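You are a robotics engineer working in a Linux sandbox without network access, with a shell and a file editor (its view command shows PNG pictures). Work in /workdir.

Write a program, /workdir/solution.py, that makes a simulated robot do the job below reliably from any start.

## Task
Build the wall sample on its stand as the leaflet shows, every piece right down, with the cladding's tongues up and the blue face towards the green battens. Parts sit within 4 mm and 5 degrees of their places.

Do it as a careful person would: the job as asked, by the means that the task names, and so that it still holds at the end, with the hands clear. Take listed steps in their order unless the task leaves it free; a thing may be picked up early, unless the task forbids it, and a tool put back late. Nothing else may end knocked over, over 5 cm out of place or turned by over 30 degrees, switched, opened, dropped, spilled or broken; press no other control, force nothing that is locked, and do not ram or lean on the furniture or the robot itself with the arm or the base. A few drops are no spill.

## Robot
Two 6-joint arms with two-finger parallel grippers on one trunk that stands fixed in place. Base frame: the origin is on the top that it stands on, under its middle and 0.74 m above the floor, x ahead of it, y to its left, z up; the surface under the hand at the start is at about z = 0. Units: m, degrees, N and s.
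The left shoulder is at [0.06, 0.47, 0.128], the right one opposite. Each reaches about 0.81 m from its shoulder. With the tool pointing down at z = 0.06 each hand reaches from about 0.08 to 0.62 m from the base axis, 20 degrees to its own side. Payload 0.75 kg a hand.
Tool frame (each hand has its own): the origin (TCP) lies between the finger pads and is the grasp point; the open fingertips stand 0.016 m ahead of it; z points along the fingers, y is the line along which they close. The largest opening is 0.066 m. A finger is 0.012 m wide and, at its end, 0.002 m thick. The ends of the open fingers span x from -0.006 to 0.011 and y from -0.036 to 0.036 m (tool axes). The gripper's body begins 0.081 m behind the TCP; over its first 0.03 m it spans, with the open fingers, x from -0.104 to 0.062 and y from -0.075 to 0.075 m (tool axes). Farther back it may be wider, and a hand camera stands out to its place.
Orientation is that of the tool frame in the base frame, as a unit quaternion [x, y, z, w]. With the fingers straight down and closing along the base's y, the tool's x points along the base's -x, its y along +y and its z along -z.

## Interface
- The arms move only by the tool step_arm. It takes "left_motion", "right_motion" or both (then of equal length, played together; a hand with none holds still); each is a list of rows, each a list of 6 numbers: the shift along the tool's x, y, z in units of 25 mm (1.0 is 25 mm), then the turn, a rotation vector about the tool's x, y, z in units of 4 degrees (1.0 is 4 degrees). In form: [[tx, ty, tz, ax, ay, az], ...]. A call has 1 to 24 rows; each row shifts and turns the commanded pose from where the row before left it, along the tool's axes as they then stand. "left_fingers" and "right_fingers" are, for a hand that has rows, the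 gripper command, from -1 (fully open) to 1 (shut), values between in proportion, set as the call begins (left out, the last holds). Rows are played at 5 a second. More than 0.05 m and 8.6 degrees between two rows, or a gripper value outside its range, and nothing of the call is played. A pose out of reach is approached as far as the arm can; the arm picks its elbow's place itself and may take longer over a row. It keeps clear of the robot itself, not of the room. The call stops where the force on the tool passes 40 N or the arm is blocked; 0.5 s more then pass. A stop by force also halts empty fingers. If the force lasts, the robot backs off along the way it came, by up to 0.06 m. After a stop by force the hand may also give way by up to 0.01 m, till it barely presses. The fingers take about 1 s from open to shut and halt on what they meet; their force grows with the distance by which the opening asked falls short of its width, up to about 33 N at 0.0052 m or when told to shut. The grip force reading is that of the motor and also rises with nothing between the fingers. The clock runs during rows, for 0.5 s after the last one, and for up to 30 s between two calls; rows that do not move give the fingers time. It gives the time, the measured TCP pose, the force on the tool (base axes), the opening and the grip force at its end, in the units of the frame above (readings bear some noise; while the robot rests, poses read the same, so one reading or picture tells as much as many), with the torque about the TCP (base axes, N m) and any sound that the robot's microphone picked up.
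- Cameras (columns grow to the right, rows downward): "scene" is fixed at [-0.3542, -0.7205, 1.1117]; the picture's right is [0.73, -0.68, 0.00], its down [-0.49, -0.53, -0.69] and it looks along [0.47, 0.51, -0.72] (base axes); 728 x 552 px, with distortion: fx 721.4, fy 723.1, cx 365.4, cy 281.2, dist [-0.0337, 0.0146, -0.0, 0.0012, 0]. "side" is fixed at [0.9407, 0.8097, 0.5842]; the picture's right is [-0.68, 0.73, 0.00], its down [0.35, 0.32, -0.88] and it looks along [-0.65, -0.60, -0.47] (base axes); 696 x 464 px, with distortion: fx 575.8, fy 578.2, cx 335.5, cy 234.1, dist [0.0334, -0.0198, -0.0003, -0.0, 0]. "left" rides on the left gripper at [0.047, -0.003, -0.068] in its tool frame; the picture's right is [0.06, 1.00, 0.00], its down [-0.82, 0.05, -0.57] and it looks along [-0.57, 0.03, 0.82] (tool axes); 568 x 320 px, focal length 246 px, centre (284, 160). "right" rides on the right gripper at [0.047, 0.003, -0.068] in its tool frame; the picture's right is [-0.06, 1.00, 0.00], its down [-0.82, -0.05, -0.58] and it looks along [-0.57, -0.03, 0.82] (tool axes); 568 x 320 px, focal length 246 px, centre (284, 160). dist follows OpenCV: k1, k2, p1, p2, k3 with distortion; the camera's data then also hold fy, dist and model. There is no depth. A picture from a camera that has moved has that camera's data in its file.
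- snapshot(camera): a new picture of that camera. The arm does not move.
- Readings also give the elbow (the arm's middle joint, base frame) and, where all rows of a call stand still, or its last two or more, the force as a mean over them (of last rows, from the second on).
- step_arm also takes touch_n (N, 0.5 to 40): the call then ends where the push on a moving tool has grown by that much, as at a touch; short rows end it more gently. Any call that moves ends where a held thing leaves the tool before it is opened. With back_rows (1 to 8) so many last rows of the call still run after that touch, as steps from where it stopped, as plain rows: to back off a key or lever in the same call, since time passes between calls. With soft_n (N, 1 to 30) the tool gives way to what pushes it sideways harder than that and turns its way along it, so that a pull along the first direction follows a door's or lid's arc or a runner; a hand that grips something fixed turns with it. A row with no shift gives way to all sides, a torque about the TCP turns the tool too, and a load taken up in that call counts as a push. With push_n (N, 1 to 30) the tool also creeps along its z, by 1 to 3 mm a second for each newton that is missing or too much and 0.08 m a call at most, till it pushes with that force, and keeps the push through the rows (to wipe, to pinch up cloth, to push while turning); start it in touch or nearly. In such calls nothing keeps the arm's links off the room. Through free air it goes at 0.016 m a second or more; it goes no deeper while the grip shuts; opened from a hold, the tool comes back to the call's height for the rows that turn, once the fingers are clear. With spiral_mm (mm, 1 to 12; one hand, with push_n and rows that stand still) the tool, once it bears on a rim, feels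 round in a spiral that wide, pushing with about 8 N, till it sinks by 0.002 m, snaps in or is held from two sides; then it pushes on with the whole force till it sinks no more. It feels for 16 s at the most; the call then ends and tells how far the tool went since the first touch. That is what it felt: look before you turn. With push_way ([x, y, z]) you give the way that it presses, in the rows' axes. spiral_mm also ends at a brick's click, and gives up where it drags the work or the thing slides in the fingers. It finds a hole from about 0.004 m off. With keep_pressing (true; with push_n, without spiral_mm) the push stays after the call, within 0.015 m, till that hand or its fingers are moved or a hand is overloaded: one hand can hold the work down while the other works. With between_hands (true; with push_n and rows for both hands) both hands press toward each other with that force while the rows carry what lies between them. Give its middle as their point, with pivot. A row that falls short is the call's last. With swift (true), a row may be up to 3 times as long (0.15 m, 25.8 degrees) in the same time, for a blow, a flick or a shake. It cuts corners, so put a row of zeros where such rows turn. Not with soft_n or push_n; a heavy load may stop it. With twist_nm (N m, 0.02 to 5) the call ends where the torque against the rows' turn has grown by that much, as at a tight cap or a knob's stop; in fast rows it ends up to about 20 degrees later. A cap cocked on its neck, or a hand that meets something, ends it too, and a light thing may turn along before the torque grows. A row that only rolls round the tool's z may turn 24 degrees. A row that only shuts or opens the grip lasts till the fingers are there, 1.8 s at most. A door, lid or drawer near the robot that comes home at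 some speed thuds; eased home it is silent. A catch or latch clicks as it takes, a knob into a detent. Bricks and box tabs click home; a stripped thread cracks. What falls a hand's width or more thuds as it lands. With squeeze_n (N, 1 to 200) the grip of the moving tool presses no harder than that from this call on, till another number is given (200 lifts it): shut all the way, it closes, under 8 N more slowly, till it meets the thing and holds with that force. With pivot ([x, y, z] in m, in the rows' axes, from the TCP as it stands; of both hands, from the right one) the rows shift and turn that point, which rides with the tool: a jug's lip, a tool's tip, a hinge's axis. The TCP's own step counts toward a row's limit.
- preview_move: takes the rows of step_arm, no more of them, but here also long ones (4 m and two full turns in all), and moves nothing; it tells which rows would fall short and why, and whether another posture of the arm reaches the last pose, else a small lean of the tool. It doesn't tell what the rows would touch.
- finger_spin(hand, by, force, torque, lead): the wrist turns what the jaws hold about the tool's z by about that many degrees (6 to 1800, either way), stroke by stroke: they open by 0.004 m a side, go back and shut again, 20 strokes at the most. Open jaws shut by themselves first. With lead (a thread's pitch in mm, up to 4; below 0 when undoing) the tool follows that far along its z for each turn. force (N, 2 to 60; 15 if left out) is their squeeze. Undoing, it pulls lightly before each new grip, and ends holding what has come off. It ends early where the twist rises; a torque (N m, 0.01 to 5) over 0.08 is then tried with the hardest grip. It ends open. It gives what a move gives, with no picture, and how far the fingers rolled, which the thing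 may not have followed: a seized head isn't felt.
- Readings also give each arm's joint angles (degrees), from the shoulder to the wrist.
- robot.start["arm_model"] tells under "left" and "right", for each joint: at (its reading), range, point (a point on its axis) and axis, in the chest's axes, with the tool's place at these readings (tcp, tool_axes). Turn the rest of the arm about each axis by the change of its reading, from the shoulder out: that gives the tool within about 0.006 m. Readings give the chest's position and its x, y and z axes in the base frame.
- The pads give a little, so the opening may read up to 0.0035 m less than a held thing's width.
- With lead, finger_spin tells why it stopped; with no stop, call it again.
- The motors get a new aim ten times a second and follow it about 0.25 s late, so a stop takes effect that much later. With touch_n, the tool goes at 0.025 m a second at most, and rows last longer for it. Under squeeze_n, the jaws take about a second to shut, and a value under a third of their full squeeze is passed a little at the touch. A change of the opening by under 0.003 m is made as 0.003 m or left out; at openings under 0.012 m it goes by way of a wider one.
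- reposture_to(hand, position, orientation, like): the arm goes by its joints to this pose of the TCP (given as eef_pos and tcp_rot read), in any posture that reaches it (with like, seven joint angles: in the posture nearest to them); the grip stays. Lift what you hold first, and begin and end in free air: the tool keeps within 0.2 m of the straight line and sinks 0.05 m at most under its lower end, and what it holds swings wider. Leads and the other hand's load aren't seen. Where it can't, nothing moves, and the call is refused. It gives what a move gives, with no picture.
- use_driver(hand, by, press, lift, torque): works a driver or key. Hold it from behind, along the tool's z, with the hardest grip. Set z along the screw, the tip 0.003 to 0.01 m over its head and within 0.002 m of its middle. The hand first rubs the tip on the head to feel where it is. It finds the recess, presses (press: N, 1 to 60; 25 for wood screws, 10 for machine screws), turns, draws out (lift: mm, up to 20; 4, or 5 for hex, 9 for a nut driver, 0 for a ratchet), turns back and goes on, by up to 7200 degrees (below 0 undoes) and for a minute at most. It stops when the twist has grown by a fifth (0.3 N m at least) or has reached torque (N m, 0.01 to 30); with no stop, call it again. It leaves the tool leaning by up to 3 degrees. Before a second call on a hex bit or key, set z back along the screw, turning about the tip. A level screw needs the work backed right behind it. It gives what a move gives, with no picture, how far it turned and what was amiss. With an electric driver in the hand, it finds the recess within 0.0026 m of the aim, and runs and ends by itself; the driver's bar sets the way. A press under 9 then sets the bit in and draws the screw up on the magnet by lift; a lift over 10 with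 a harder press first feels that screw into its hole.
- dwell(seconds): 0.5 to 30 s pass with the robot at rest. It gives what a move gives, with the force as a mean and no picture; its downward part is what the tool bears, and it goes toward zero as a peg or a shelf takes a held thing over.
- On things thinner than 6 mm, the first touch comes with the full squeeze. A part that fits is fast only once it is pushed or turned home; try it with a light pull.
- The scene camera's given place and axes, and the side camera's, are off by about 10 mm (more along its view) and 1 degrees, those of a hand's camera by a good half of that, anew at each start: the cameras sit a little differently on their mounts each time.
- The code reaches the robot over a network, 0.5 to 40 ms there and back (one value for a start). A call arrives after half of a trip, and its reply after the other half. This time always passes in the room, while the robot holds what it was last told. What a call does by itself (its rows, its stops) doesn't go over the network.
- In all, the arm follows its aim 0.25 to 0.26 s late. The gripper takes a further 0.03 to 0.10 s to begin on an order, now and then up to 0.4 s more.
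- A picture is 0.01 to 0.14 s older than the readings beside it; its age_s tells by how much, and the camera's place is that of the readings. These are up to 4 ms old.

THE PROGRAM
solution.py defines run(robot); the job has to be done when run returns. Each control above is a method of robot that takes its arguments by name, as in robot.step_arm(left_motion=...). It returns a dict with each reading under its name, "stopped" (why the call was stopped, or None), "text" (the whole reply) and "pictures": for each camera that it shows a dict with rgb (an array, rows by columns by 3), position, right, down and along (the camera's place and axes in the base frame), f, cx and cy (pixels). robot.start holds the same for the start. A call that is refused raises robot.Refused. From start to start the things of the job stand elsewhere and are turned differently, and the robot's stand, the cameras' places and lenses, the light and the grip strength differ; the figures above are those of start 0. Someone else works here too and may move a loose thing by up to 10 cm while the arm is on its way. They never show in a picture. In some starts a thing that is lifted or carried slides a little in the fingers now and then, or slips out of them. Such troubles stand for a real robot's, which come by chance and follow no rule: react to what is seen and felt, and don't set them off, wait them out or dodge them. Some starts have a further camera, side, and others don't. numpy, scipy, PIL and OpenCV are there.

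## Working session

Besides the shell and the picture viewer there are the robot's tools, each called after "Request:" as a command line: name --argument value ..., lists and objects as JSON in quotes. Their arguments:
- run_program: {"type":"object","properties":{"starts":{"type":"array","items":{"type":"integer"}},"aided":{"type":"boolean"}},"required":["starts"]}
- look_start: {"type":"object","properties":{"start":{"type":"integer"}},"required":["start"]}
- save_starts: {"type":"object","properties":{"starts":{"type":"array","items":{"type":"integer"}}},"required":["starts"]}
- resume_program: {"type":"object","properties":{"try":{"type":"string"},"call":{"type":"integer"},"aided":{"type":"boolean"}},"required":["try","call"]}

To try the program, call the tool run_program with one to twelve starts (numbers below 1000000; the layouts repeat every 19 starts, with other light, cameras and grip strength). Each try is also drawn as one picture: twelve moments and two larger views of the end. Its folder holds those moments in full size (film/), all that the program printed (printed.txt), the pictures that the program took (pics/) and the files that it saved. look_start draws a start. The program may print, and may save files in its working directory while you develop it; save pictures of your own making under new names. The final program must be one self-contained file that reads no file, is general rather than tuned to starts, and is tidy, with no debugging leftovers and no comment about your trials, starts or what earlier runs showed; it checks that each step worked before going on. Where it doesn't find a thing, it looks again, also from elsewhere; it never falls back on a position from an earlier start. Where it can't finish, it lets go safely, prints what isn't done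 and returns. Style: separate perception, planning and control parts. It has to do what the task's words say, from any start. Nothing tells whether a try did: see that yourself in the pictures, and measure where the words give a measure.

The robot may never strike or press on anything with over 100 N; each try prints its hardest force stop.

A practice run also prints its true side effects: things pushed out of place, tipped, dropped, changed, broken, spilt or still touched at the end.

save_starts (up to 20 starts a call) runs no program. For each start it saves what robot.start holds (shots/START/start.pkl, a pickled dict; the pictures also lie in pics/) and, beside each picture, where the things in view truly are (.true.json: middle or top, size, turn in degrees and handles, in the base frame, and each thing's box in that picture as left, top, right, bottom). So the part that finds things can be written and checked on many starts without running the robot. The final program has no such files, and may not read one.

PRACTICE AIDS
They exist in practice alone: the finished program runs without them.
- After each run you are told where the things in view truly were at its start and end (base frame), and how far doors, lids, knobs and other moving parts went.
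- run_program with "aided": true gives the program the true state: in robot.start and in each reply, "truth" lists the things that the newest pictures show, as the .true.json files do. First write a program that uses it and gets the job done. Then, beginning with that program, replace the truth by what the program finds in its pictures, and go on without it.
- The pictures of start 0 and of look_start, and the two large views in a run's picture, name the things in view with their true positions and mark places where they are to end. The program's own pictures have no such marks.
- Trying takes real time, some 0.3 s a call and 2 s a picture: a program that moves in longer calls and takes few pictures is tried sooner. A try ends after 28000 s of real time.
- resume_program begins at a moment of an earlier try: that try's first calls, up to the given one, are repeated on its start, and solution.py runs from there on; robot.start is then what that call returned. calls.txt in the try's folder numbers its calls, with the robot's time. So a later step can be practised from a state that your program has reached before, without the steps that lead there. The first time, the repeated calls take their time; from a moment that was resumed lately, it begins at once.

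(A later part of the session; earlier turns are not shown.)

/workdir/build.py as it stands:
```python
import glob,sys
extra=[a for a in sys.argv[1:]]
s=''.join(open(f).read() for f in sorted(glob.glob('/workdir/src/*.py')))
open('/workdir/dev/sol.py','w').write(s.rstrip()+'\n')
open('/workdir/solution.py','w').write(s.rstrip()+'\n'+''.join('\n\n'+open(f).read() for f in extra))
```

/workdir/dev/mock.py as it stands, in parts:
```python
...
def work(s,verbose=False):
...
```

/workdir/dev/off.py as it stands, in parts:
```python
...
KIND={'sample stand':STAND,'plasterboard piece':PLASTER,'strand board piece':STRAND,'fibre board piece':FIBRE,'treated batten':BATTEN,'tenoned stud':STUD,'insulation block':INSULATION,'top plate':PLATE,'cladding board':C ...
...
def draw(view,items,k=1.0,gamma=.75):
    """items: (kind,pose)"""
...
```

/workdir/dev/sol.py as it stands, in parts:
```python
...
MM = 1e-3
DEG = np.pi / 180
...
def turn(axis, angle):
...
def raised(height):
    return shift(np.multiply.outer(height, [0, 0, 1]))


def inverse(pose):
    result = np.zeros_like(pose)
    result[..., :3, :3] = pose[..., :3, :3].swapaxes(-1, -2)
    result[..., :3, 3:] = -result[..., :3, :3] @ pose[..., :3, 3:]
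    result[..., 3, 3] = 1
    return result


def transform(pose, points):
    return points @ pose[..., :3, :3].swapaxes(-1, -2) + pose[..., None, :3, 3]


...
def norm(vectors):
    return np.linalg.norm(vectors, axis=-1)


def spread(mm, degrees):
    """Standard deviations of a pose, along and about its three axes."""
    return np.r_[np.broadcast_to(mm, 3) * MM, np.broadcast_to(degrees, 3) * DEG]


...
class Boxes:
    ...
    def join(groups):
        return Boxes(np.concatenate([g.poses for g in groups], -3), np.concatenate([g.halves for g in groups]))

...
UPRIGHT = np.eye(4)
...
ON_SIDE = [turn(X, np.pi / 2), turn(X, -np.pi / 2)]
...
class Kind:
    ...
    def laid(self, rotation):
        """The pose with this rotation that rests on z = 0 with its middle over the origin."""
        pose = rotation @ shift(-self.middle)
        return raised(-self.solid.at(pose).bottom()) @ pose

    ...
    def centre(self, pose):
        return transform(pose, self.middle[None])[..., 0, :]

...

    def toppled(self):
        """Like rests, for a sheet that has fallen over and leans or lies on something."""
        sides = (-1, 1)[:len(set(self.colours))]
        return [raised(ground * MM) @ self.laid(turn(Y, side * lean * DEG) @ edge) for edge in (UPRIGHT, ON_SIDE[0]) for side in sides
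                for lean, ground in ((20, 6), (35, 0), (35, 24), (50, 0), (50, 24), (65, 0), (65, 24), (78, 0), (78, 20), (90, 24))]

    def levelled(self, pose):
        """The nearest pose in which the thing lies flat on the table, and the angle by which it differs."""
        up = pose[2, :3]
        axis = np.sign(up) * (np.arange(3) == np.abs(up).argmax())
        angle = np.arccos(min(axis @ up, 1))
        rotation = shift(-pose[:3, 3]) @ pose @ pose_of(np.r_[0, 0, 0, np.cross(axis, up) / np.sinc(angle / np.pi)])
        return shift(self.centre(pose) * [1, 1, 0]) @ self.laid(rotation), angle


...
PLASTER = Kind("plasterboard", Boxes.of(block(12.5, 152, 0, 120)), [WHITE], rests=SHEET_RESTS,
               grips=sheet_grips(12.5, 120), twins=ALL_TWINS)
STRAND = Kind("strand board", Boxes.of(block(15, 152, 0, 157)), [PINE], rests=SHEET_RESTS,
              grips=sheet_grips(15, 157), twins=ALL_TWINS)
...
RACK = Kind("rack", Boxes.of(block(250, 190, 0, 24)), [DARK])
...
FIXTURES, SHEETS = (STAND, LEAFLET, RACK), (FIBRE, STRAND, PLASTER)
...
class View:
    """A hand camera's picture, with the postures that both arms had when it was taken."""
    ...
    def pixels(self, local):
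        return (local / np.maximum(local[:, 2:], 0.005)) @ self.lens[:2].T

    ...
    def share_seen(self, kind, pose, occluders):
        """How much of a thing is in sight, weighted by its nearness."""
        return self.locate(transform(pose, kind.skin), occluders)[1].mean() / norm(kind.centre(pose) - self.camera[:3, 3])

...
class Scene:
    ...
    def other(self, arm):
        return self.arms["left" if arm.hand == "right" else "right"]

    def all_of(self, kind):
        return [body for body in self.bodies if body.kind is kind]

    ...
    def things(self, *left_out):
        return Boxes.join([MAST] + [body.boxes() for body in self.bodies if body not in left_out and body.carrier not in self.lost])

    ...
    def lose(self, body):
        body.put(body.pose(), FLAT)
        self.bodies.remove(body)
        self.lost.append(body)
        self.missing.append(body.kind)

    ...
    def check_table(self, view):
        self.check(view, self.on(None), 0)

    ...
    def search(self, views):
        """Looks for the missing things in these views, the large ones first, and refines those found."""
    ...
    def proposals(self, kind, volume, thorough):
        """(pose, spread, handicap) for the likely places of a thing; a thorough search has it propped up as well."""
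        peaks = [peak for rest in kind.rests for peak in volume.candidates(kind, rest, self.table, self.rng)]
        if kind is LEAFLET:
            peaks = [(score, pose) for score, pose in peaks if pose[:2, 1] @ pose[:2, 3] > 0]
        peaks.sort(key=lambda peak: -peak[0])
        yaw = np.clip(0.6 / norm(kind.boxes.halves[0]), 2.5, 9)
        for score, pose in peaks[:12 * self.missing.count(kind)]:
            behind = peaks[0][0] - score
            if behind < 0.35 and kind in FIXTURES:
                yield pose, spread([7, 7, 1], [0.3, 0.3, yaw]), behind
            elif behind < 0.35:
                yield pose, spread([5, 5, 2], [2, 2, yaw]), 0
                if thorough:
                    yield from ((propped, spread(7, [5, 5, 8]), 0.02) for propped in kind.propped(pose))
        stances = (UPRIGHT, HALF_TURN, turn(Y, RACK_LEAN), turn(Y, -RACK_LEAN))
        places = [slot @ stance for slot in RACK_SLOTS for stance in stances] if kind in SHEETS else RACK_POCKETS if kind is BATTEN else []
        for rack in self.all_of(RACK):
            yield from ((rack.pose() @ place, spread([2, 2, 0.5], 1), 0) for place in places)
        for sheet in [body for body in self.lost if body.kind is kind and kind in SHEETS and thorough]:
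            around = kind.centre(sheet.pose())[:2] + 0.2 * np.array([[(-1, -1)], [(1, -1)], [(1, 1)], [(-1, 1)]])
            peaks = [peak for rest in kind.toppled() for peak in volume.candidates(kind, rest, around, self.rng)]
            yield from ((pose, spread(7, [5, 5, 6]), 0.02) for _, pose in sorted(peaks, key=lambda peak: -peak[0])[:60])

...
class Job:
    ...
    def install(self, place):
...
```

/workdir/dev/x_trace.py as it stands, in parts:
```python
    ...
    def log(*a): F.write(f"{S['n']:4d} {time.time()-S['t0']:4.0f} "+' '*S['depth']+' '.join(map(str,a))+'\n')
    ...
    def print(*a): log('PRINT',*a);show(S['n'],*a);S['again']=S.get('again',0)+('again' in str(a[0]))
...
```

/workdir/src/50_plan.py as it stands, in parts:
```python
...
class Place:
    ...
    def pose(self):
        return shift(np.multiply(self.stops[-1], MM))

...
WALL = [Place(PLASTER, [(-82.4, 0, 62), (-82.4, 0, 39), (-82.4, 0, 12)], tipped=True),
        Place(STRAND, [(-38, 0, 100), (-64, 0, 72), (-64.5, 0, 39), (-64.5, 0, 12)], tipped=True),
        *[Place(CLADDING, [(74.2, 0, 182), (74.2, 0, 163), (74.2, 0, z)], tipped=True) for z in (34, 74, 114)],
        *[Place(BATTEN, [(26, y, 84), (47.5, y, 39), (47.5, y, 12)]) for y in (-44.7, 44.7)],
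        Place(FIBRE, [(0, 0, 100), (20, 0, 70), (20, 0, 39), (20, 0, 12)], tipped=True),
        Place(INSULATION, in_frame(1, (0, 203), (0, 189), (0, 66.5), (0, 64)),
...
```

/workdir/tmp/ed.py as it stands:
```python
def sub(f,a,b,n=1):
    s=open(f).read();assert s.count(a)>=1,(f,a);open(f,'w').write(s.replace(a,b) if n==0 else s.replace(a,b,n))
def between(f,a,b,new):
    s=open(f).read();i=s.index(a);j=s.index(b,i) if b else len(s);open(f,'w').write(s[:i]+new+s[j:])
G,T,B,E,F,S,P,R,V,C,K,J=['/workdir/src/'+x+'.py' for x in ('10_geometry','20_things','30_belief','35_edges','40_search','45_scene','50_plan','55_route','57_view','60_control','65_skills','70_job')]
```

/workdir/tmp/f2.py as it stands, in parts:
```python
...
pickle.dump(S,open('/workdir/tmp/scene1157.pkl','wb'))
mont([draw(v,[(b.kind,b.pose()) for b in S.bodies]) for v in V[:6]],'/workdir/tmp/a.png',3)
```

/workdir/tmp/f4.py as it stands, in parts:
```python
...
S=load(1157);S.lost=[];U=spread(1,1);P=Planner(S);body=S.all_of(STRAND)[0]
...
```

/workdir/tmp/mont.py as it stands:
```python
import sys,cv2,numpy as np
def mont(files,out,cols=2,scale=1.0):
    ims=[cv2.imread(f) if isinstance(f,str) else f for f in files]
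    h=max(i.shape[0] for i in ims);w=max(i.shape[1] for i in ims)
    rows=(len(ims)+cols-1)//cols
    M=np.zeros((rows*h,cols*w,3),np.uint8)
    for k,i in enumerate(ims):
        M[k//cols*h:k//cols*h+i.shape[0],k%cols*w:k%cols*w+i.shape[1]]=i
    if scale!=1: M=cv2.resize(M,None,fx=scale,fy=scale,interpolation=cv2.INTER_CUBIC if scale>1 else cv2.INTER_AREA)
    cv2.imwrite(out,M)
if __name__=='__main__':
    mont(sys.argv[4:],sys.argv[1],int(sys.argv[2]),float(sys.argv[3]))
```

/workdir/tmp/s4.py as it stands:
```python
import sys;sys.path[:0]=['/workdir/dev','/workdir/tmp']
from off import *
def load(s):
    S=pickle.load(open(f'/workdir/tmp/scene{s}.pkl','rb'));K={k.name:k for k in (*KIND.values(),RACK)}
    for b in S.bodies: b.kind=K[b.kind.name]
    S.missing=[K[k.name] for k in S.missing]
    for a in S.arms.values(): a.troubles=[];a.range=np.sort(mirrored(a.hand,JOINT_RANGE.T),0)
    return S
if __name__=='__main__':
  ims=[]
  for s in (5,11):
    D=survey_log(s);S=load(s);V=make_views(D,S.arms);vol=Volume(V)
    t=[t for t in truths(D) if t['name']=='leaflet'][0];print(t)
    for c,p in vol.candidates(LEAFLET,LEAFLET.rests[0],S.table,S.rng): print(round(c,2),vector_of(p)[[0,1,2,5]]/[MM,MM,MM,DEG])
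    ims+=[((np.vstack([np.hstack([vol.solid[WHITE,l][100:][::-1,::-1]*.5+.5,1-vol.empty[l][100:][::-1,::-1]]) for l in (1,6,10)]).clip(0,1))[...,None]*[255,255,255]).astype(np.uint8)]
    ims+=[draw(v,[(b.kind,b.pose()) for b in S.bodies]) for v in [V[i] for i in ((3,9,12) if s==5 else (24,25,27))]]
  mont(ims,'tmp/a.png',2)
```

```bash
cd /workdir && sed -n 50,80p dev/mock.py; cat > tmp/f5.py <<'E'
import sys;sys.path[:0]=['/workdir/dev','/workdir/tmp']
import mock
from mock import *
mock.survey_log=lambda s:dict(start=pickle.load(open('/workdir/shots/157/start.pkl','rb')))
def build(j):
    j.built.append(0);j.install(WALL[1])
Job.build=build
print(work(1157,True))
E
cd tmp && python3 f5.py
```

```text
            P=np.array([a,*p]);g=clearance(arm,np.concatenate([np.linspace(u,v,40) for u,v in zip(P,P[1:])]),carried,obs)
            if g.min()<.012: out.append(f'(gap {g[0]/MM:.0f}/{g.min()/MM:.0f}/{g[-1]/MM:.0f})')
        return p
    sol.route=route;pp=K.post
    def post2(o,b,*a):
        if not isinstance(b.carrier,ArmModel): out.append('LOOK')
        pp(o,b,*a)
    K.post=post2
    try: J.build();J.stand_clear()
    except Exception as e: out.append('FAIL '+(repr(e) if isinstance(e,Unfinished) else traceback.format_exc()))
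    sol.route=r0
    return ' '.join(out)+f' calls {R.calls} rows {R.rows} pics {R.pics} {time.time()-t0:.0f}s'
if __name__=='__main__':
    from multiprocessing import Pool
    for o in Pool(2,maxtasksperchild=1).imap(work,list(map(int,sys.argv[1:])) or STARTS,1): print(o,flush=True)
1157: (gap 60/7/7) st.L15@22=34~[ 0. 44.] st.L15@7=1 [1.2-12] calls 56 rows 351 pics 29 17s
```

```bash
cd /workdir && python3 build.py dev/x_trace.py dev/x_drop.py
```

```text
(no output)
```

Request:
run_program --starts '[200,201,203,205,209,211,212,214]' --aided true

```text
start 200: the program ran to its end; ended at 1103 s after 490 calls; force stops 0; side effects: none; picture: runs/031_start200/film.png
truly, at the start (base frame, m): sample stand middle [0.275, 0.048, 0.079], turned -83.0 degrees; plasterboard piece middle [0.285, 0.27, 0.066], turned -90.0 degrees; strand board piece middle [0.285, 0.33, 0.085], turned -90.0 degrees; fibre board piece middle [0.285, 0.21, 0.092], turned -90.0 degrees; treated batten middle [0.24, 0.395, 0.085], turned -90.0 degrees; tenoned stud middle [0.494, 0.116, 0.074], turned -148.0 degrees; treated batten middle [0.456, 0.23, 0.079], turned 156.0 degrees; tenoned stud middle [0.48, -0.033, 0.074], turned -29.0 degrees; insulation block middle [0.357, -0.388, 0.06], turned -106.0 degrees; top plate middle [0.208, -0.429, 0.015], turned -178.0 degrees; cladding board middle [0.26, -0.157, 0.023], turned 72.0 degrees; cladding board middle [0.488, -0.185, 0.023], turned -97.0 degrees; cladding board middle [0.176, -0.288, 0.023], turned 77.0 degrees; leaflet middle [0.655, 0.077, 0.133], turned -89.0 degrees
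truly, at the end (base frame, m): sample stand middle [0.275, 0.047, 0.079], turned -83.0 degrees; plasterboard piece middle [0.281, 0.217, 0.036], turned -83.0 degrees; strand board piece middle [0.487, 0.451, 0.079], turned 26.0 degrees; fibre board piece middle [0.325, 0.54, 0.086], turned 149.0 degrees; treated batten middle [0.431, 0.096, 0.079], turned 28.0 degrees; tenoned stud middle [0.494, 0.116, 0.074], turned -148.0 degrees; treated batten middle [0.419, 0.034, 0.079], turned 98.0 degrees; tenoned stud middle [0.48, -0.033, 0.074], turned -29.0 degrees; insulation block middle [0.357, -0.388, 0.06], turned -106.0 degrees; top plate middle [0.208, -0.429, 0.015], turned -178.0 degrees; cladding board middle [0.26, -0.157, 0.023], turned 72.0 degrees; cladding board middle [0.488, -0.185, 0.023], turned -97.0 degrees; cladding board middle [0.176, -0.288, 0.023], turned 77.0 degrees
74 DROP plasterboard 110 -15 4
78 Trying the plasterboard again: dropped on purpose.
103 LIES plasterboard [562.   8.  84.] [0.05, 1.0, -0.03] NoneType 
126 LIES plasterboard [289. 257.  68.] [-0.08, 0.02, 1.0] NoneType 
154 LIES plasterboard [289. 257.  68.] [-0.08, 0.02, 1.0] NoneType 
174 LIES plasterboard [286. 251.  85.] [0.0, -0.01, 1.0] NoneType 
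199 RESULT plasterboard FAILED the plasterboard could not be fitted
213 DROP strand board 88 -12 3
217 Trying the strand board again: dropped on purpose.
300 LIES strand board [285. 280.  75.] [0.7, -0.01, 0.72] Pinch (array([ 0., 44.]), array([  0., -62.,  99.]), 34)
334 LIES strand board [491. 446.  79.] [-0.0, 0.0, 1.0] Move (array([0., 0.]), array([  0.,   0., 135.]), 1)
334 RESULT strand board stands
346 DROP fibre board 75 15 3
350 Trying the fibre board again: dropped on purpose.
373 LIES fibre board [257. 125.  73.] [-0.88, 0.03, 0.47] NoneType 
455 LIES fibre board [257. 125.  74.] [-0.88, 0.02, 0.47] Pinch (array([ 0., 44.]), array([  0.,   0., 158.]), 21)
488 LIES fibre board [328. 541.  86.] [0.0, -0.0, 1.0] Move (array([0., 0.]), array([  0.,   0., 150.]), 3)
488 RESULT fibre board stands
488 The wall sample is built.
calls 490 real 1971 cpu 401 t 1103.3 rss 363

start 201: the program ran to its end; ended at 718 s after 323 calls; force stops 0; side effects: none; picture: runs/031_start201/film.png
truly, at the start (base frame, m): sample stand middle [0.195, -0.086, 0.079], turned -100.0 degrees; plasterboard piece middle [0.285, 0.17, 0.066], turned -90.0 degrees; strand board piece middle [0.285, 0.23, 0.085], turned -90.0 degrees; fibre board piece middle [0.285, 0.11, 0.092], turned -90.0 degrees; treated batten middle [0.222, 0.402, 0.079], turned -146.0 degrees; tenoned stud middle [0.611, -0.263, 0.074], turned -138.0 degrees; treated batten middle [0.457, 0.348, 0.079], turned -64.0 degrees; tenoned stud middle [0.452, 0.078, 0.074], turned -168.0 degrees; insulation block middle [0.286, -0.587, 0.06], turned 77.0 degrees; top plate middle [0.272, -0.374, 0.015], turned 180.0 degrees; cladding board middle [0.237, -0.246, 0.023], turned -86.0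 degrees; cladding board middle [0.024, -0.285, 0.023], turned -2.0 degrees; cladding board middle [0.402, -0.291, 0.023], turned 133.0 degrees; leaflet middle [0.644, 0.039, 0.133], turned -95.0 degrees
truly, at the end (base frame, m): sample stand middle [0.195, -0.086, 0.079], turned -100.0 degrees; plasterboard piece middle [0.21, -0.004, 0.072], turned -100.0 degrees; strand board piece middle [0.286, 0.23, 0.085], turned -90.0 degrees; fibre board piece middle [0.394, -0.071, 0.086], turned -166.0 degrees; treated batten middle [0.222, 0.402, 0.079], turned -146.0 degrees; tenoned stud middle [0.611, -0.263, 0.074], turned -138.0 degrees; treated batten middle [0.457, 0.348, 0.079], turned -64.0 degrees; tenoned stud middle [0.452, 0.078, 0.074], turned -168.0 degrees; insulation block middle [0.286, -0.587, 0.06], turned 77.0 degrees; top plate middle [0.272, -0.374, 0.015], turned 180.0 degrees; cladding board middle [0.237, -0.246, 0.023], turned -86.0 degrees; cladding board middle [0.024, -0.285, 0.023], turned -2.0 degrees; cladding board middle [0.402, -0.291, 0.023], turned 133.0 degrees
76 DROP plasterboard 106 14 -5
80 Trying the plasterboard again: dropped on purpose.
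105 LIES plasterboard [565. 192.  84.] [0.05, 1.0, -0.01] Pinch (array([0., 0.]), array([  0.,  20., 106.]), 19)
111 Trying the plasterboard again: it is not where it was.
133 LIES plasterboard [279. 183.  68.] [0.12, 0.01, 0.99] NoneType 
154 LIES plasterboard [282. 188.  82.] [0.05, -0.0, 1.0] Move (array([0., 0.]), array([  0.,   0., 113.]), 11)
207 RESULT plasterboard fitted
222 DROP strand board 56 -10 -1
226 Trying the strand board again: dropped on purpose.
249 LIES strand board [283. 230.  85.] [0.01, -0.0, 1.0] Move (array([0., 0.]), array([  0.,   0., 135.]), 17)
249 RESULT strand board stands
261 DROP fibre board 54 14 0
265 Trying the fibre board again: dropped on purpose.
290 LIES fibre board [271. 122. 110.] [-0.0, -0.0, 1.0] Move (array([0., 0.]), array([  0.,   0., 150.]), 19)
321 LIES fibre board [390. -71.  86.] [-0.0, -0.0, 1.0] Move (array([0., 0.]), array([  0.,   0., 150.]), 2)
321 RESULT fibre board stands
321 The wall sample is built.
calls 323 real 1369 cpu 236 t 718.0 rss 337

start 203: the program ran to its end; ended at 849 s after 369 calls; force stops 0; side effects: none; picture: runs/031_start203/film.png
truly, at the start (base frame, m): sample stand middle [0.314, -0.078, 0.079], turned -90.0 degrees; plasterboard piece middle [0.285, 0.17, 0.066], turned -90.0 degrees; strand board piece middle [0.285, 0.23, 0.085], turned -90.0 degrees; fibre board piece middle [0.285, 0.11, 0.092], turned -90.0 degrees; treated batten middle [0.093, 0.346, 0.079], turned -13.0 degrees; tenoned stud middle [0.486, 0.071, 0.074], turned -6.0 degrees; treated batten middle [0.33, 0.379, 0.079], turned -166.0 degrees; tenoned stud middle [0.237, -0.369, 0.029], turned 80.0 degrees; insulation block middle [0.448, -0.463, 0.06], turned 169.0 degrees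; top plate middle [0.393, -0.345, 0.015], turned -63.0 degrees; cladding board middle [0.171, -0.319, 0.023], turned 130.0 degrees; cladding board middle [0.118, -0.116, 0.023], turned 180.0 degrees; cladding board middle [0.42, -0.569, 0.023], turned 97.0 degrees; leaflet middle [0.655, -0.079, 0.133], turned -90.0 degrees
truly, at the end (base frame, m): sample stand middle [0.314, -0.078, 0.079], turned -90.0 degrees; plasterboard piece middle [0.286, 0.109, 0.03], turned 71.0 degrees; strand board piece middle [0.483, -0.159, 0.079], turned 6.0 degrees; fibre board piece middle [0.44, 0.218, 0.086], turned -13.0 degrees; treated batten middle [0.093, 0.346, 0.079], turned -13.0 degrees; tenoned stud middle [0.453, 0.064, 0.074], turned -66.0 degrees; treated batten middle [0.33, 0.379, 0.079], turned -166.0 degrees; tenoned stud middle [0.237, -0.369, 0.029], turned 80.0 degrees; insulation block middle [0.448, -0.463, 0.06], turned 169.0 degrees; top plate middle [0.393, -0.345, 0.015], turned -63.0 degrees; cladding board middle [0.171, -0.319, 0.023], turned 130.0 degrees; cladding board middle [0.118, -0.116, 0.023], turned 180.0 degrees; cladding board middle [0.42, -0.569, 0.023], turned 97.0 degrees
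75 DROP plasterboard 67 14 -1
79 Trying the plasterboard again: dropped on purpose.
165 LIES plasterboard [284. 149.  60.] [0.0, 0.0, 1.0] NoneType 
184 LIES plasterboard [283. 159.  67.] [-0.13, -0.01, 0.99] NoneType 
220 LIES plasterboard [283. 159.  67.] [-0.13, -0.01, 0.99] NoneType 
241 LIES plasterboard [570. -26.  82.] [-0.09, 1.0, -0.03] Pinch (array([ 0., 24.]), array([  0.,  20., 106.]), 24)
244 Trying the plasterboard again: it is not where it was.
246 RESULT plasterboard FAILED the plasterboard could not be fitted
281 DROP strand board 69 -16 -2
285 Trying the strand board again: dropped on purpose.
309 LIES strand board [298. 184.  80.] [0.74, -0.02, 0.67] Pinch (array([ 0., 44.]), array([  0., -62., 120.]), 35)
339 LIES strand board [ 483. -157.   79.] [-0.0, -0.0, 1.0] Move (array([0., 0.]), array([  0.,   0., 135.]), 3)
339 RESULT strand board stands
352 DROP fibre board 110 17 3
352 Trying the fibre board again: the left arm does not reach.
368 LIES fibre board [437. 218.  86.] [0.0, -0.0, 1.0] Move (array([0., 0.]), array([  0.,  18., 150.]), 22)
368 RESULT fibre board stands
368 The wall sample is built.
calls 369 real 1634 cpu 323 t 848.8 rss 354

start 205: the program ran to its end; ended at 821 s after 419 calls; force stops 0; side effects: none; picture: runs/031_start205/film.png
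truly, at the start (base frame, m): sample stand middle [0.287, 0.142, 0.079], turned 91.0 degrees; plasterboard piece middle [0.285, 0.37, 0.066], turned -90.0 degrees; strand board piece middle [0.285, 0.42, 0.085], turned -90.0 degrees; fibre board piece middle [0.285, 0.31, 0.092], turned -90.0 degrees; treated batten middle [0.193, 0.581, 0.079], turned -104.0 degrees; tenoned stud middle [0.387, -0.127, 0.074], turned 80.0 degrees; treated batten middle [0.434, 0.475, 0.079], turned 77.0 degrees; tenoned stud middle [0.475, -0.153, 0.074], turned 56.0 degrees; insulation block middle [0.4, -0.355, 0.06], turned 1.0 degrees; top plate middle [0.079, -0.275, 0.015], turned -10.0 degrees; cladding board middle [0.216, -0.261, 0.023], turned 41.0 degrees; cladding board middle [0.172, -0.036, 0.023], turned -90.0 degrees; cladding board middle [0.164, -0.096, 0.023], turned -103.0 degrees; leaflet middle [0.623, 0.246, 0.133], turned -78.0 degrees
truly, at the end (base frame, m): sample stand middle [0.287, 0.142, 0.079], turned 91.0 degrees; plasterboard piece middle [0.285, 0.38, 0.03], turned -89.0 degrees; strand board piece middle [0.288, 0.078, 0.091], turned -89.0 degrees; fibre board piece middle [0.286, 0.162, 0.098], turned 91.0 degrees; treated batten middle [0.193, 0.581, 0.079], turned -104.0 degrees; tenoned stud middle [0.387, -0.127, 0.074], turned 80.0 degrees; treated batten middle [0.356, -0.015, 0.079], turned 107.0 degrees; tenoned stud middle [0.475, -0.153, 0.074], turned 56.0 degrees; insulation block middle [0.294, -0.091, 0.06], turned 22.0 degrees; top plate middle [0.079, -0.275, 0.015], turned -10.0 degrees; cladding board middle [0.216, -0.261, 0.023], turned 41.0 degrees; cladding board middle [0.172, -0.036, 0.023], turned -90.0 degrees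; cladding board middle [0.164, -0.096, 0.023], turned -103.0 degrees
76 DROP plasterboard 90 18 1
80 Trying the plasterboard again: dropped on purpose.
102 LIES plasterboard [288. 391.  74.] [-0.05, 0.01, 1.0] NoneType 
121 LIES plasterboard [305. 404.  73.] [0.23, 0.97, 0.01] NoneType 
151 LIES plasterboard [305. 404.  73.] [0.23, 0.97, 0.01] NoneType 
173 LIES plasterboard [288. 378.  69.] [0.02, 0.01, 1.0] NoneType 
201 RESULT plasterboard FAILED the plasterboard could not be fitted
214 DROP strand board 56 11 -5
218 Trying the strand board again: dropped on purpose.
240 LIES strand board [289. 409.  92.] [0.3, 0.0, 0.95] Move (array([0., 0.]), array([  0.,   0., 150.]), 3)
301 RESULT strand board fitted
316 DROP fibre board 99 -11 2
320 Trying the fibre board again: dropped on purpose.
345 LIES fibre board [284. 254. 107.] [-0.22, 0.01, 0.98] Move (array([0., 0.]), array([  0.,   0., 150.]), 3)
417 RESULT fibre board fitted
417 The wall sample is built.
calls 419 real 1597 cpu 274 t 821.0 rss 337

start 209: the program ran to its end; ended at 1022 s after 455 calls; force stops 0; side effects: none; picture: runs/031_start209/film.png
truly, at the start (base frame, m): sample stand middle [0.201, 0.095, 0.079], turned 174.0 degrees; plasterboard piece middle [0.285, 0.37, 0.066], turned -90.0 degrees; strand board piece middle [0.285, 0.42, 0.085], turned -90.0 degrees; fibre board piece middle [0.285, 0.31, 0.092], turned -90.0 degrees; treated batten middle [0.218, 0.622, 0.013], turned -132.0 degrees; tenoned stud middle [0.357, -0.105, 0.074], turned 32.0 degrees; treated batten middle [0.333, 0.554, 0.079], turned 23.0 degrees; tenoned stud middle [0.425, -0.188, 0.074], turned -4.0 degrees; insulation block middle [0.566, -0.269, 0.06], turned 7.0 degrees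; top plate middle [0.206, -0.324, 0.015], turned -170.0 degrees; cladding board middle [0.219, -0.143, 0.023], turned -2.0 degrees; cladding board middle [0.438, 0.11, 0.023], turned 78.0 degrees; cladding board middle [0.431, -0.017, 0.023], turned -79.0 degrees
truly, at the end (base frame, m): sample stand middle [0.201, 0.095, 0.079], turned 174.0 degrees; plasterboard piece middle [0.284, 0.318, 0.03], turned 138.0 degrees; strand board piece middle [0.469, 0.458, 0.079], turned -3.0 degrees; fibre board piece middle [0.346, 0.303, 0.048], turned -20.0 degrees; treated batten middle [0.218, 0.622, 0.013], turned -132.0 degrees; tenoned stud middle [0.375, 0.043, 0.074], turned 78.0 degrees; treated batten middle [0.333, 0.554, 0.079], turned 23.0 degrees; tenoned stud middle [0.425, -0.188, 0.074], turned -4.0 degrees; insulation block middle [0.566, -0.269, 0.06], turned 7.0 degrees; top plate middle [0.206, -0.324, 0.015], turned -170.0 degrees; cladding board middle [0.219, -0.143, 0.023], turned -2.0 degrees; cladding board middle [0.438, 0.11, 0.023], turned 78.0 degrees; cladding board middle [0.431, -0.017, 0.023], turned -79.0 degrees
78 DROP plasterboard 98 12 3
82 Trying the plasterboard again: dropped on purpose.
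105 LIES plasterboard [280. 305.  66.] [-0.02, -0.01, 1.0] NoneType 
127 LIES plasterboard [280. 343.  72.] [0.5, -0.01, 0.86] NoneType 
164 LIES plasterboard [280. 343.  72.] [0.5, -0.01, 0.86] NoneType 
186 LIES plasterboard [280. 343.  71.] [0.5, -0.0, 0.86] NoneType 
219 RESULT plasterboard FAILED the plasterboard could not be fitted
232 DROP strand board 107 14 4
236 Trying the strand board again: dropped on purpose.
256 LIES strand board [280. 378.  75.] [0.72, -0.0, 0.69] Pinch (array([ 0., 44.]), array([  0., -72.,  58.]), 45)
287 LIES strand board [464. 458.  79.] [-0.0, 0.0, 1.0] Move (array([0., 0.]), array([  0.,   0., 135.]), 0)
287 RESULT strand board stands
300 DROP fibre board 86 17 -1
304 Trying the fibre board again: dropped on purpose.
453 RESULT fibre board FAILED the fibre board was not found
453 The wall sample is built.
calls 455 real 1842 cpu 368 t 1021.9 rss 427

start 211: the program ran to its end; ended at 1060 s after 472 calls; force stops 0; side effects: none; picture: runs/031_start211/film.png
truly, at the start (base frame, m): sample stand middle [0.27, 0.135, 0.079], turned 168.0 degrees; plasterboard piece middle [0.285, 0.37, 0.066], turned -90.0 degrees; strand board piece middle [0.285, 0.42, 0.085], turned -90.0 degrees; fibre board piece middle [0.285, 0.31, 0.092], turned -90.0 degrees; treated batten middle [0.181, 0.578, 0.079], turned 36.0 degrees; tenoned stud middle [0.448, 0.066, 0.074], turned 107.0 degrees; treated batten middle [0.299, 0.591, 0.079], turned 32.0 degrees; tenoned stud middle [0.336, -0.264, 0.074], turned 89.0 degrees; insulation block middle [0.466, -0.174, 0.06], turned -141.0 degrees; top plate middle [0.089, -0.284, 0.015], turned 47.0 degrees; cladding board middle [0.199, -0.029, 0.023], turned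 -102.0 degrees; cladding board middle [0.377, -0.118, 0.023], turned -173.0 degrees; cladding board middle [0.194, -0.143, 0.023], turned -80.0 degrees
truly, at the end (base frame, m): sample stand middle [0.27, 0.135, 0.079], turned 168.0 degrees; plasterboard piece middle [0.27, 0.318, 0.03], turned 168.0 degrees; strand board piece middle [0.286, 0.429, 0.085], turned -90.0 degrees; fibre board piece middle [0.289, 0.323, 0.048], turned 16.0 degrees; treated batten middle [0.181, 0.578, 0.079], turned 36.0 degrees; tenoned stud middle [0.448, 0.066, 0.074], turned 107.0 degrees; treated batten middle [0.422, -0.047, 0.079], turned -84.0 degrees; tenoned stud middle [0.336, -0.264, 0.074], turned 89.0 degrees; insulation block middle [0.466, -0.174, 0.06], turned -141.0 degrees; top plate middle [0.089, -0.284, 0.015], turned 47.0 degrees; cladding board middle [0.199, -0.029, 0.023], turned -102.0 degrees; cladding board middle [0.377, -0.118, 0.023], turned -173.0 degrees; cladding board middle [0.194, -0.143, 0.023], turned -80.0 degrees
77 DROP plasterboard 78 10 -1
81 Trying the plasterboard again: dropped on purpose.
164 LIES plasterboard [273. 344.  76.] [0.56, 0.02, 0.83] NoneType 
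183 LIES plasterboard [273. 343.  76.] [0.56, 0.02, 0.83] NoneType 
213 LIES plasterboard [273. 344.  76.] [0.56, 0.02, 0.83] NoneType 
235 LIES plasterboard [274. 344.  76.] [0.56, 0.02, 0.83] NoneType 
264 RESULT plasterboard FAILED the plasterboard could not be fitted
278 DROP strand board 61 12 -2
282 Trying the strand board again: dropped on purpose.
306 LIES strand board [288. 427.  85.] [-0.03, 0.01, 1.0] Move (array([0., 0.]), array([  0.,   0., 135.]), 1)
306 RESULT strand board stands
319 DROP fibre board 100 17 1
323 Trying the fibre board again: dropped on purpose.
471 RESULT fibre board FAILED the fibre board was not found
471 The wall sample is built.
calls 472 real 1763 cpu 366 t 1060.1 rss 425

start 212: the program ran to its end; ended at 994 s after 475 calls; force stops 0; side effects: none; picture: runs/031_start212/film.png
truly, at the start (base frame, m): sample stand middle [0.242, 0.025, 0.079], turned -93.0 degrees; plasterboard piece middle [0.285, 0.27, 0.066], turned -90.0 degrees; strand board piece middle [0.285, 0.33, 0.085], turned -90.0 degrees; fibre board piece middle [0.285, 0.21, 0.092], turned -90.0 degrees; treated batten middle [0.338, 0.477, 0.028], turned 90.0 degrees; tenoned stud middle [0.427, -0.184, 0.074], turned 90.0 degrees; treated batten middle [0.476, 0.257, 0.079], turned 22.0 degrees; tenoned stud middle [0.392, -0.276, 0.074], turned -118.0 degrees; insulation block middle [0.518, -0.423, 0.06], turned 142.0 degrees; top plate middle [0.269, -0.328, 0.015], turned 31.0 degrees; cladding board middle [0.259, -0.156, 0.023], turned -61.0 degrees; cladding board middle [0.074, -0.245, 0.023], turned -51.0 degrees; cladding board middle [0.401, -0.044, 0.023], turned 171.0 degrees; leaflet middle [0.618, 0.052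, 0.133], turned -88.0 degrees
truly, at the end (base frame, m): 
76 DROP plasterboard 96 -13 -2
80 Trying the plasterboard again: dropped on purpose.
103 LIES plasterboard [286. 297.  70.] [0.53, -0.0, 0.85] NoneType 
123 LIES plasterboard [286. 297.  70.] [0.53, 0.0, 0.85] NoneType 
152 LIES plasterboard [286. 297.  70.] [0.53, 0.0, 0.85] NoneType 
174 LIES plasterboard [286. 297.  71.] [0.53, -0.0, 0.85] NoneType 
207 RESULT plasterboard FAILED the plasterboard could not be fitted
219 DROP strand board 62 -15 1
223 Trying the strand board again: dropped on purpose.
244 LIES strand board [294. 433.  31.] [0.97, -0.05, 0.24] NoneType 
263 LIES strand board [294. 432.  30.] [0.97, -0.05, 0.24] NoneType 
292 LIES strand board [294. 433.  30.] [0.97, -0.05, 0.24] NoneType 
313 LIES strand board [294. 432.  31.] [0.97, -0.05, 0.24] NoneType 
345 RESULT strand board FAILED the strand board could not be fitted
361 DROP fibre board 67 16 -4
365 Trying the fibre board again: dropped on purpose.
389 LIES fibre board [298. 182. 110.] [-0.0, -0.0, 1.0] Move (array([0., 0.]), array([  0.,   0., 150.]), 5)
471 RESULT fibre board fitted
471 The wall sample is built.
calls 475 real 1813 cpu 334 t 994.4 rss 337

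start 214: the program ran to its end; ended at 760 s after 332 calls; force stops 0; side effects: none; picture: runs/031_start214/film.png
truly, at the start (base frame, m): sample stand middle [0.232, 0.126, 0.079], turned -71.0 degrees; plasterboard piece middle [0.285, 0.37, 0.066], turned -90.0 degrees; strand board piece middle [0.285, 0.42, 0.085], turned -90.0 degrees; fibre board piece middle [0.285, 0.31, 0.092], turned -90.0 degrees; treated batten middle [0.32, 0.581, 0.079], turned -38.0 degrees; tenoned stud middle [0.423, 0.157, 0.074], turned 177.0 degrees; treated batten middle [0.505, 0.443, 0.079], turned -16.0 degrees; tenoned stud middle [0.417, -0.023, 0.074], turned 93.0 degrees; insulation block middle [0.516, -0.186, 0.06], turned -86.0 degrees; top plate middle [0.186, -0.285, 0.015], turned -152.0 degrees; cladding board middle [0.225, -0.053, 0.023], turned -90.0 degrees; cladding board middle [0.321, -0.098, 0.023], turned -86.0 degrees; cladding board middle [0.192, -0.143, 0.023], turned -85.0 degrees; leaflet middle [0.612, 0.161, 0.133], turned -104.0 degrees
truly, at the end (base frame, m): sample stand middle [0.232, 0.126, 0.079], turned -71.0 degrees; plasterboard piece middle [0.284, 0.391, 0.084], turned -90.0 degrees; strand board piece middle [0.285, 0.42, 0.085], turned -90.0 degrees; fibre board piece middle [0.284, 0.299, 0.093], turned -90.0 degrees; treated batten middle [0.32, 0.581, 0.079], turned -38.0 degrees; tenoned stud middle [0.423, 0.157, 0.074], turned 177.0 degrees; treated batten middle [0.351, -0.034, 0.079], turned -51.0 degrees; tenoned stud middle [0.417, -0.023, 0.074], turned 93.0 degrees; insulation block middle [0.516, -0.186, 0.06], turned -86.0 degrees; top plate middle [0.186, -0.285, 0.015], turned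 -152.0 degrees; cladding board middle [0.225, -0.053, 0.023], turned -90.0 degrees; cladding board middle [0.321, -0.098, 0.023], turned -86.0 degrees; cladding board middle [0.192, -0.143, 0.023], turned -85.0 degrees
77 DROP plasterboard 78 14 -4
81 Trying the plasterboard again: dropped on purpose.
103 LIES plasterboard [538. 235.  84.] [0.09, 1.0, 0.03] Pinch (array([ 0., 12.]), array([ 0., 62., 60.]), 22)
110 Trying the plasterboard again: it is not where it was.
195 LIES plasterboard [283. 403.  60.] [0.0, 0.0, 1.0] NoneType 
213 LIES plasterboard [285. 411.  68.] [0.19, 0.0, 0.98] NoneType 
245 LIES plasterboard [285. 411.  68.] [0.19, 0.0, 0.98] NoneType 
245 RESULT plasterboard FAILED the plasterboard could not be fitted
272 Trying the strand board again: the fingers met something.
291 LIES strand board [284. 419.  85.] [0.13, 0.01, 0.99] Move (array([0., 0.]), array([  0.,   0., 150.]), 3)
291 RESULT strand board stands
303 DROP fibre board 61 11 2
307 Trying the fibre board again: dropped on purpose.
331 LIES fibre board [282. 297.  92.] [-0.14, -0.0, 0.99] Move (array([0., 0.]), array([  0.,   0., 150.]), 2)
331 RESULT fibre board stands
331 The wall sample is built.
calls 332 real 1497 cpu 277 t 759.6 rss 360
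```

```bash
cd /workdir
cat > tmp/g0.py <<'E'
import sys;sys.path[:0]=['/workdir/dev','/workdir/tmp']
from off import *
K={k.name:k for k in (*KIND.values(),RACK)};U=spread(1,1)
def state(s,n,run='031'):
    fs=sorted(glob.glob(f'/workdir/runs/{run}_start{s}/st/*.pkl'));f=[f for f in fs if int(f[-8:-4])<=n][-1] if n>0 else [f for f in fs if int(f[-8:-4])>-n][0]
    D=pickle.load(open(f,'rb'));S=D['scene']
    for b in S.bodies+S.lost: b.kind=K[b.kind.name]
    S.missing=[K[k.name] for k in S.missing];D['picture']['rgb']=cv2.imdecode(D['picture']['rgb'],1)
    for a in S.arms.values(): a.troubles=[]
    return D
def views(S,s,lo,hi,run='031'):
    V=[]
    for f in sorted(glob.glob(f'/workdir/runs/{run}_start{s}/st/*.pkl')):
        if lo<=int(f[-8:-4])<=hi:
            D=state(s,int(f[-8:-4]),run);keep={h:(a.q,a.opening) for h,a in S.arms.items()}
            for h,a in S.arms.items(): a.q,a.opening=D['scene'].arms[h].q,D['scene'].arms[h].opening
            a=S.arms[D['hand']];V.append(View(D['picture'],a,S.other(a)))
            for h,a in S.arms.items(): a.q,a.opening=keep[h]
    return V
E
cat > tmp/g1.py <<'E'
from g0 import *
ims=[]
for s,n,kind in ((200,126,PLASTER),(203,184,PLASTER),(205,102,PLASTER),(209,127,PLASTER),(212,103,PLASTER),(212,244,STRAND),(214,213,PLASTER)):
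    D=state(s,-n);S=D['scene'];b=[b for b in S.bodies+S.lost if b.kind is kind][0]
    print(s,n,[(t['name'][:6],t['centre'],t['tilt']) for m in range(n-20,n) for t in state(s,m)['truth'] if KIND.get(t['name']) in SHEETS][-3:])
    V=sorted(views(S,s,n-22,n),key=lambda v:-v.share_seen(kind,b.pose(),S.things(b)))[:2]
    for v in V:
        o=draw(v,[(x.kind,x.pose()) for x in set(S.bodies+[b]) if x.kind in SHEETS],2);c=(v.pixels(transform(inverse(v.camera),kind.centre(b.pose())[None]))[0]*2).astype(int)
        o=np.pad(o,((200,200),(200,200),(0,0)))[c[1]:c[1]+400,c[0]:c[0]+400];cv2.putText(o,f'{s}/{n}',(5,20),0,.7,(0,255,255),2);ims.append(o)
mont(ims,'/workdir/tmp/a.png',4)
E
cd tmp && python3 g1.py
```

```text
200 126 [('plaste', [0.285, 0.25, 0.084], 0), ('strand', [0.285, 0.33, 0.085], 0), ('fibre ', [0.285, 0.21, 0.092], 0)]
203 184 [('plaste', [0.284, 0.154, 0.084], 0), ('strand', [0.285, 0.23, 0.085], 0), ('fibre ', [0.285, 0.11, 0.092], 0)]
205 102 [('plaste', [0.284, 0.386, 0.084], 0), ('strand', [0.285, 0.42, 0.085], 8), ('fibre ', [0.285, 0.31, 0.092], 0)]
209 127 [('plaste', [0.285, 0.343, 0.07], 30), ('strand', [0.285, 0.43, 0.085], 0), ('fibre ', [0.285, 0.299, 0.093], 8)]
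212 103 [('plaste', [0.284, 0.299, 0.069], 32), ('strand', [0.285, 0.34, 0.085], 8), ('fibre ', [0.285, 0.21, 0.092], 0)]
212 244 []
214 213 [('plaste', [0.284, 0.391, 0.084], 0), ('strand', [0.285, 0.42, 0.085], 8), ('fibre ', [0.285, 0.31, 0.092], 0)]
```

View /workdir/tmp/a.png

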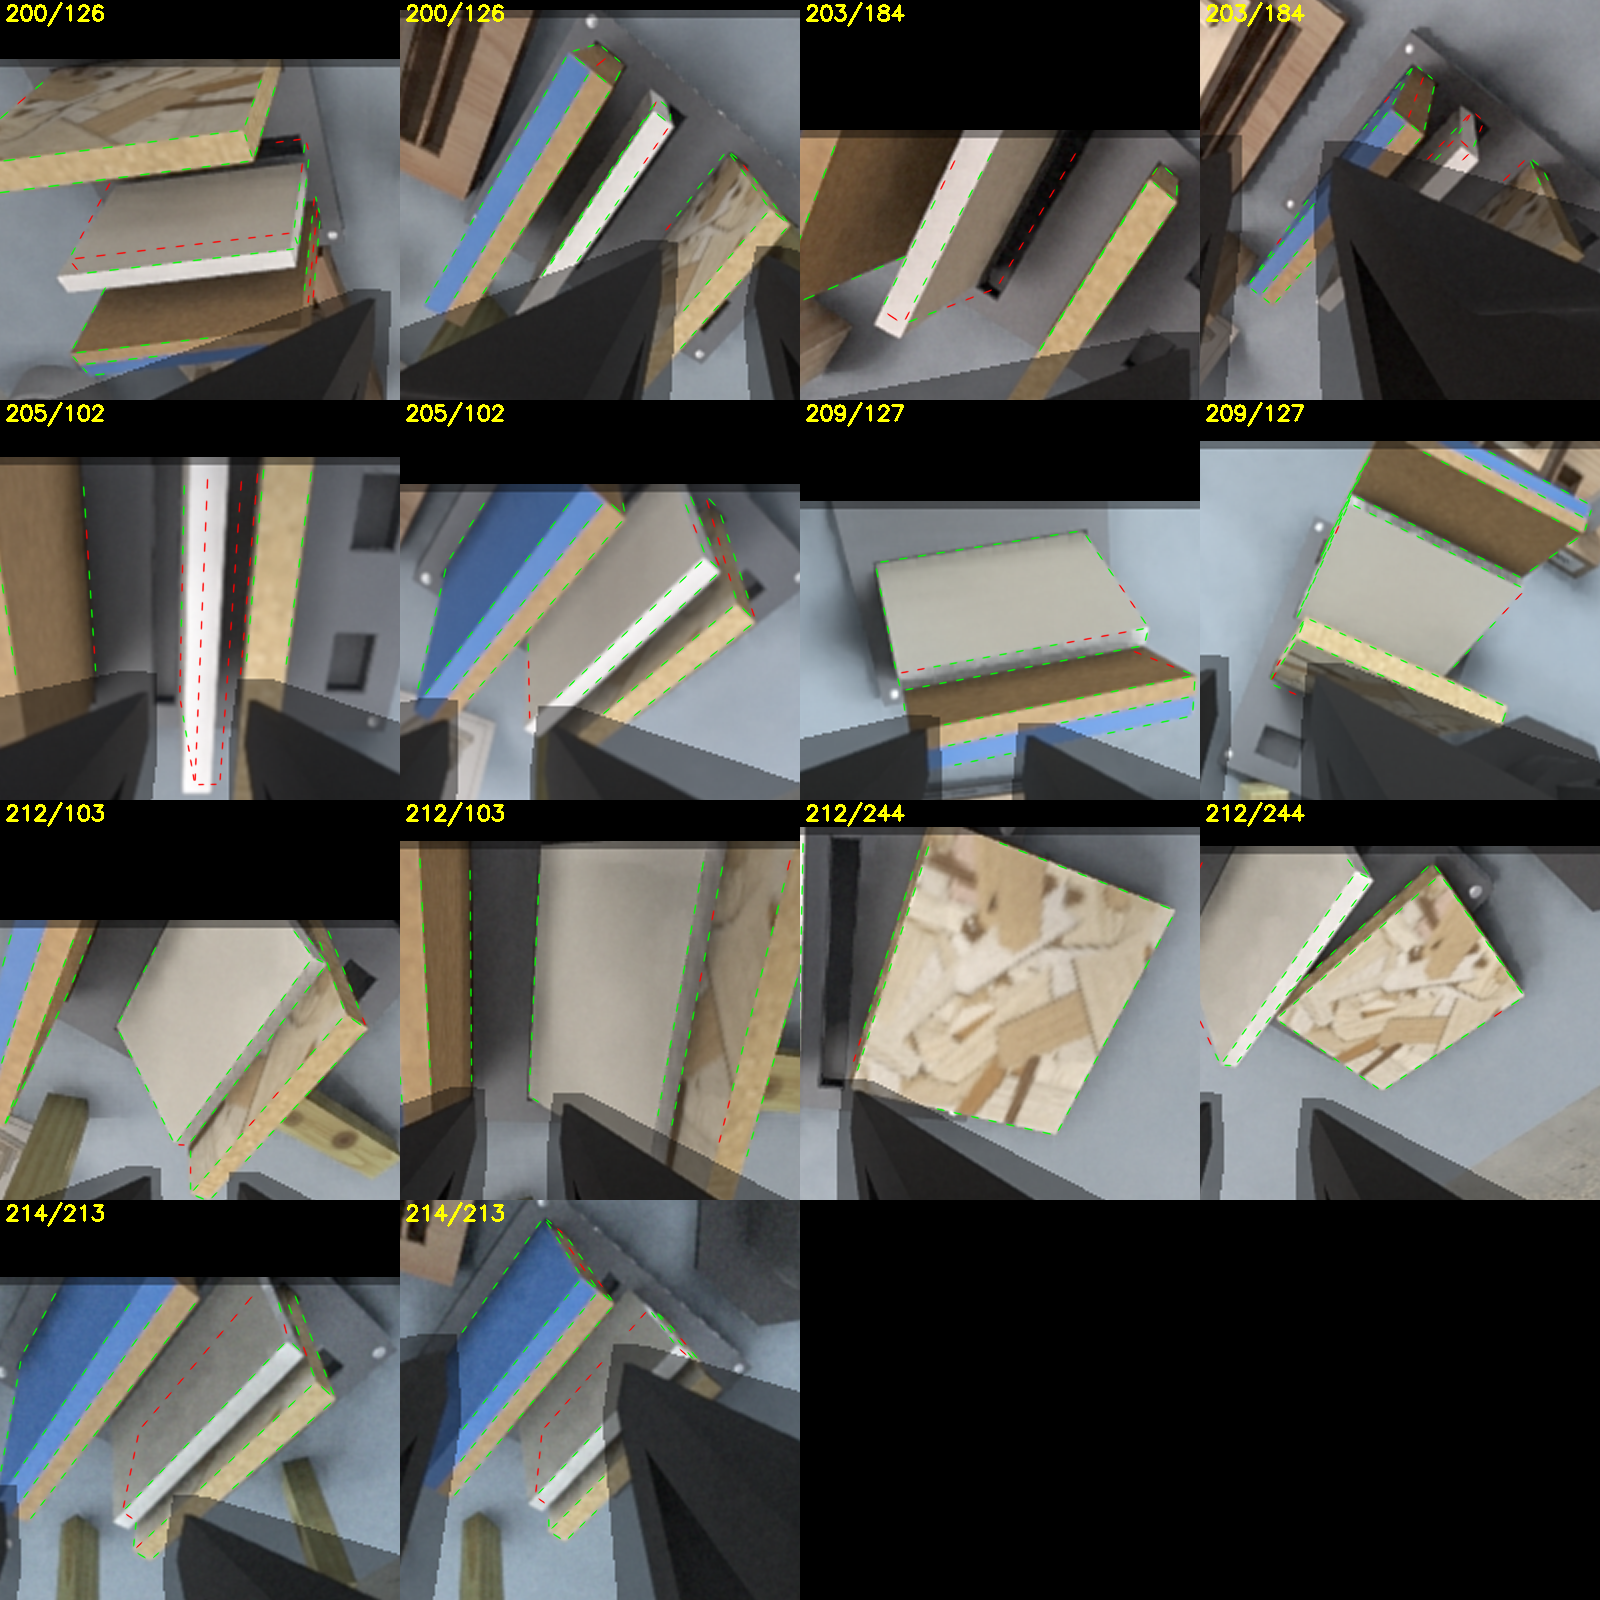

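```bash
cd /workdir/tmp && cat > e32.py <<'E'
from ed import *
between(T,'    def toppled(self):','    def levelled(self, pose):','''    def fallen(self):
        """Like rests, for a sheet that has fallen and now stands, leans or lies on something."""
        stances = ((0, 24), (16, 24), (28, 6), (32, 24), (42, 3), (50, 24), (62, 3), (65, 24), (78, 3), (78, 20), (90, 28))
        return [raised(ground * MM) @ self.laid(turn(Y, side * lean * DEG) @ edge)
                for edge in (UPRIGHT, ON_SIDE[0]) for side in (-1, 1)[:len(set(self.colours))] for lean, ground in stances]

''')
sub(S,"and kind in SHEETS and thorough]","and kind in SHEETS]")
sub(S,"kind.toppled()","kind.fallen()")
E
python3 e32.py; cat > g2.py <<'E'
from g0 import *
def work(c):
    s,lo,hi,kind=c;kind=K[kind];D=state(s,-lo);S=D['scene'];out=[f'{s} {lo} {kind.name} missing {[k.name for k in S.missing]}']
    if kind not in S.missing: S.lose(S.all_of(kind)[0])
    V=views(S,s,lo,hi);t=time.time()
    tr=[(x['centre'],x['tilt']) for m in range(lo,hi) for x in state(s,m)['truth'] if KIND.get(x['name']) is kind][-1:]
    for v in V: S.check_table(v)
    fit=S.fit;log=[]
    def f(v,k,p,sig,*a,**kw):
        r=fit(v,k,p,sig,*a,**kw)
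        if k is kind: log.append((r[0],k.centre(r[1])/MM,r[1][2,:3],sig[0]/MM))
        return r
    S.fit=f;S.search(V)
    for l in sorted(log,key=lambda l:-l[0])[:6]: out.append('    %.2f %s %s %s'%l)
    far=[l for l in log if tr and norm(l[1]*MM-tr[0][0])>0.03]
    if far: out.append('    far %.2f %s %s %s'%max(far,key=lambda l:l[0]))
    for b in S.all_of(kind): out.append(f'  => {kind.centre(b.pose())/MM} {b.pose()[2,:3]} truth {tr} {len(V)} views {time.time()-t:.0f}s')
    pickle.dump(S,open(f'/workdir/tmp/scene{s}{lo:03d}.pkl','wb'))
    return '\n'.join(out)
from multiprocessing import Pool
p='plasterboard'
for o in Pool(2).imap(work,[(200,83,103,p),(201,85,105,p),(203,84,103,p),(205,85,102,p),(209,87,105,p),(211,86,103,p),(212,85,103,p),(214,86,103,p)]): print(o,flush=True)
E
python3 g2.py
```

```text
multiprocessing.pool.RemoteTraceback: 
"""
Traceback (most recent call last):
  File "/workdir/tmp/g2.py", line 18, in work
    pickle.dump(S,open(f'/workdir/tmp/scene{s}{lo:03d}.pkl','wb'))
    ~~~~~~~~~~~^^^^^^^^^^^^^^^^^^^^^^^^^^^^^^^^^^^^^^^^^^^^^^^^^^^
AttributeError: Can't get local object 'work.<locals>.f'
"""

The above exception was the direct cause of the following exception:

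Traceback (most recent call last):
  File "/workdir/tmp/g2.py", line 22, in <module>
    for o in Pool(2).imap(work,[(200,83,103,p),(201,85,105,p),(203,84,103,p),(205,85,102,p),(209,87,105,p),(211,86,103,p),(212,85,103,p),(214,86,103,p)]): print(o,flush=True)
             ~~~~~~~~~~~~^^^^^^^^^^^^^^^^^^^^^^^^^^^^^^^^^^^^^^^^^^^^^^^^^^^^^^^^^^^^^^^^^^^^^^^^^^^^^^^^^^^^^^^^^^^^^^^^^^^^^^^^^^^^^^^^^^^^^^^^^^^^^^^^
AttributeError: Can't get local object 'work.<locals>.f'
```

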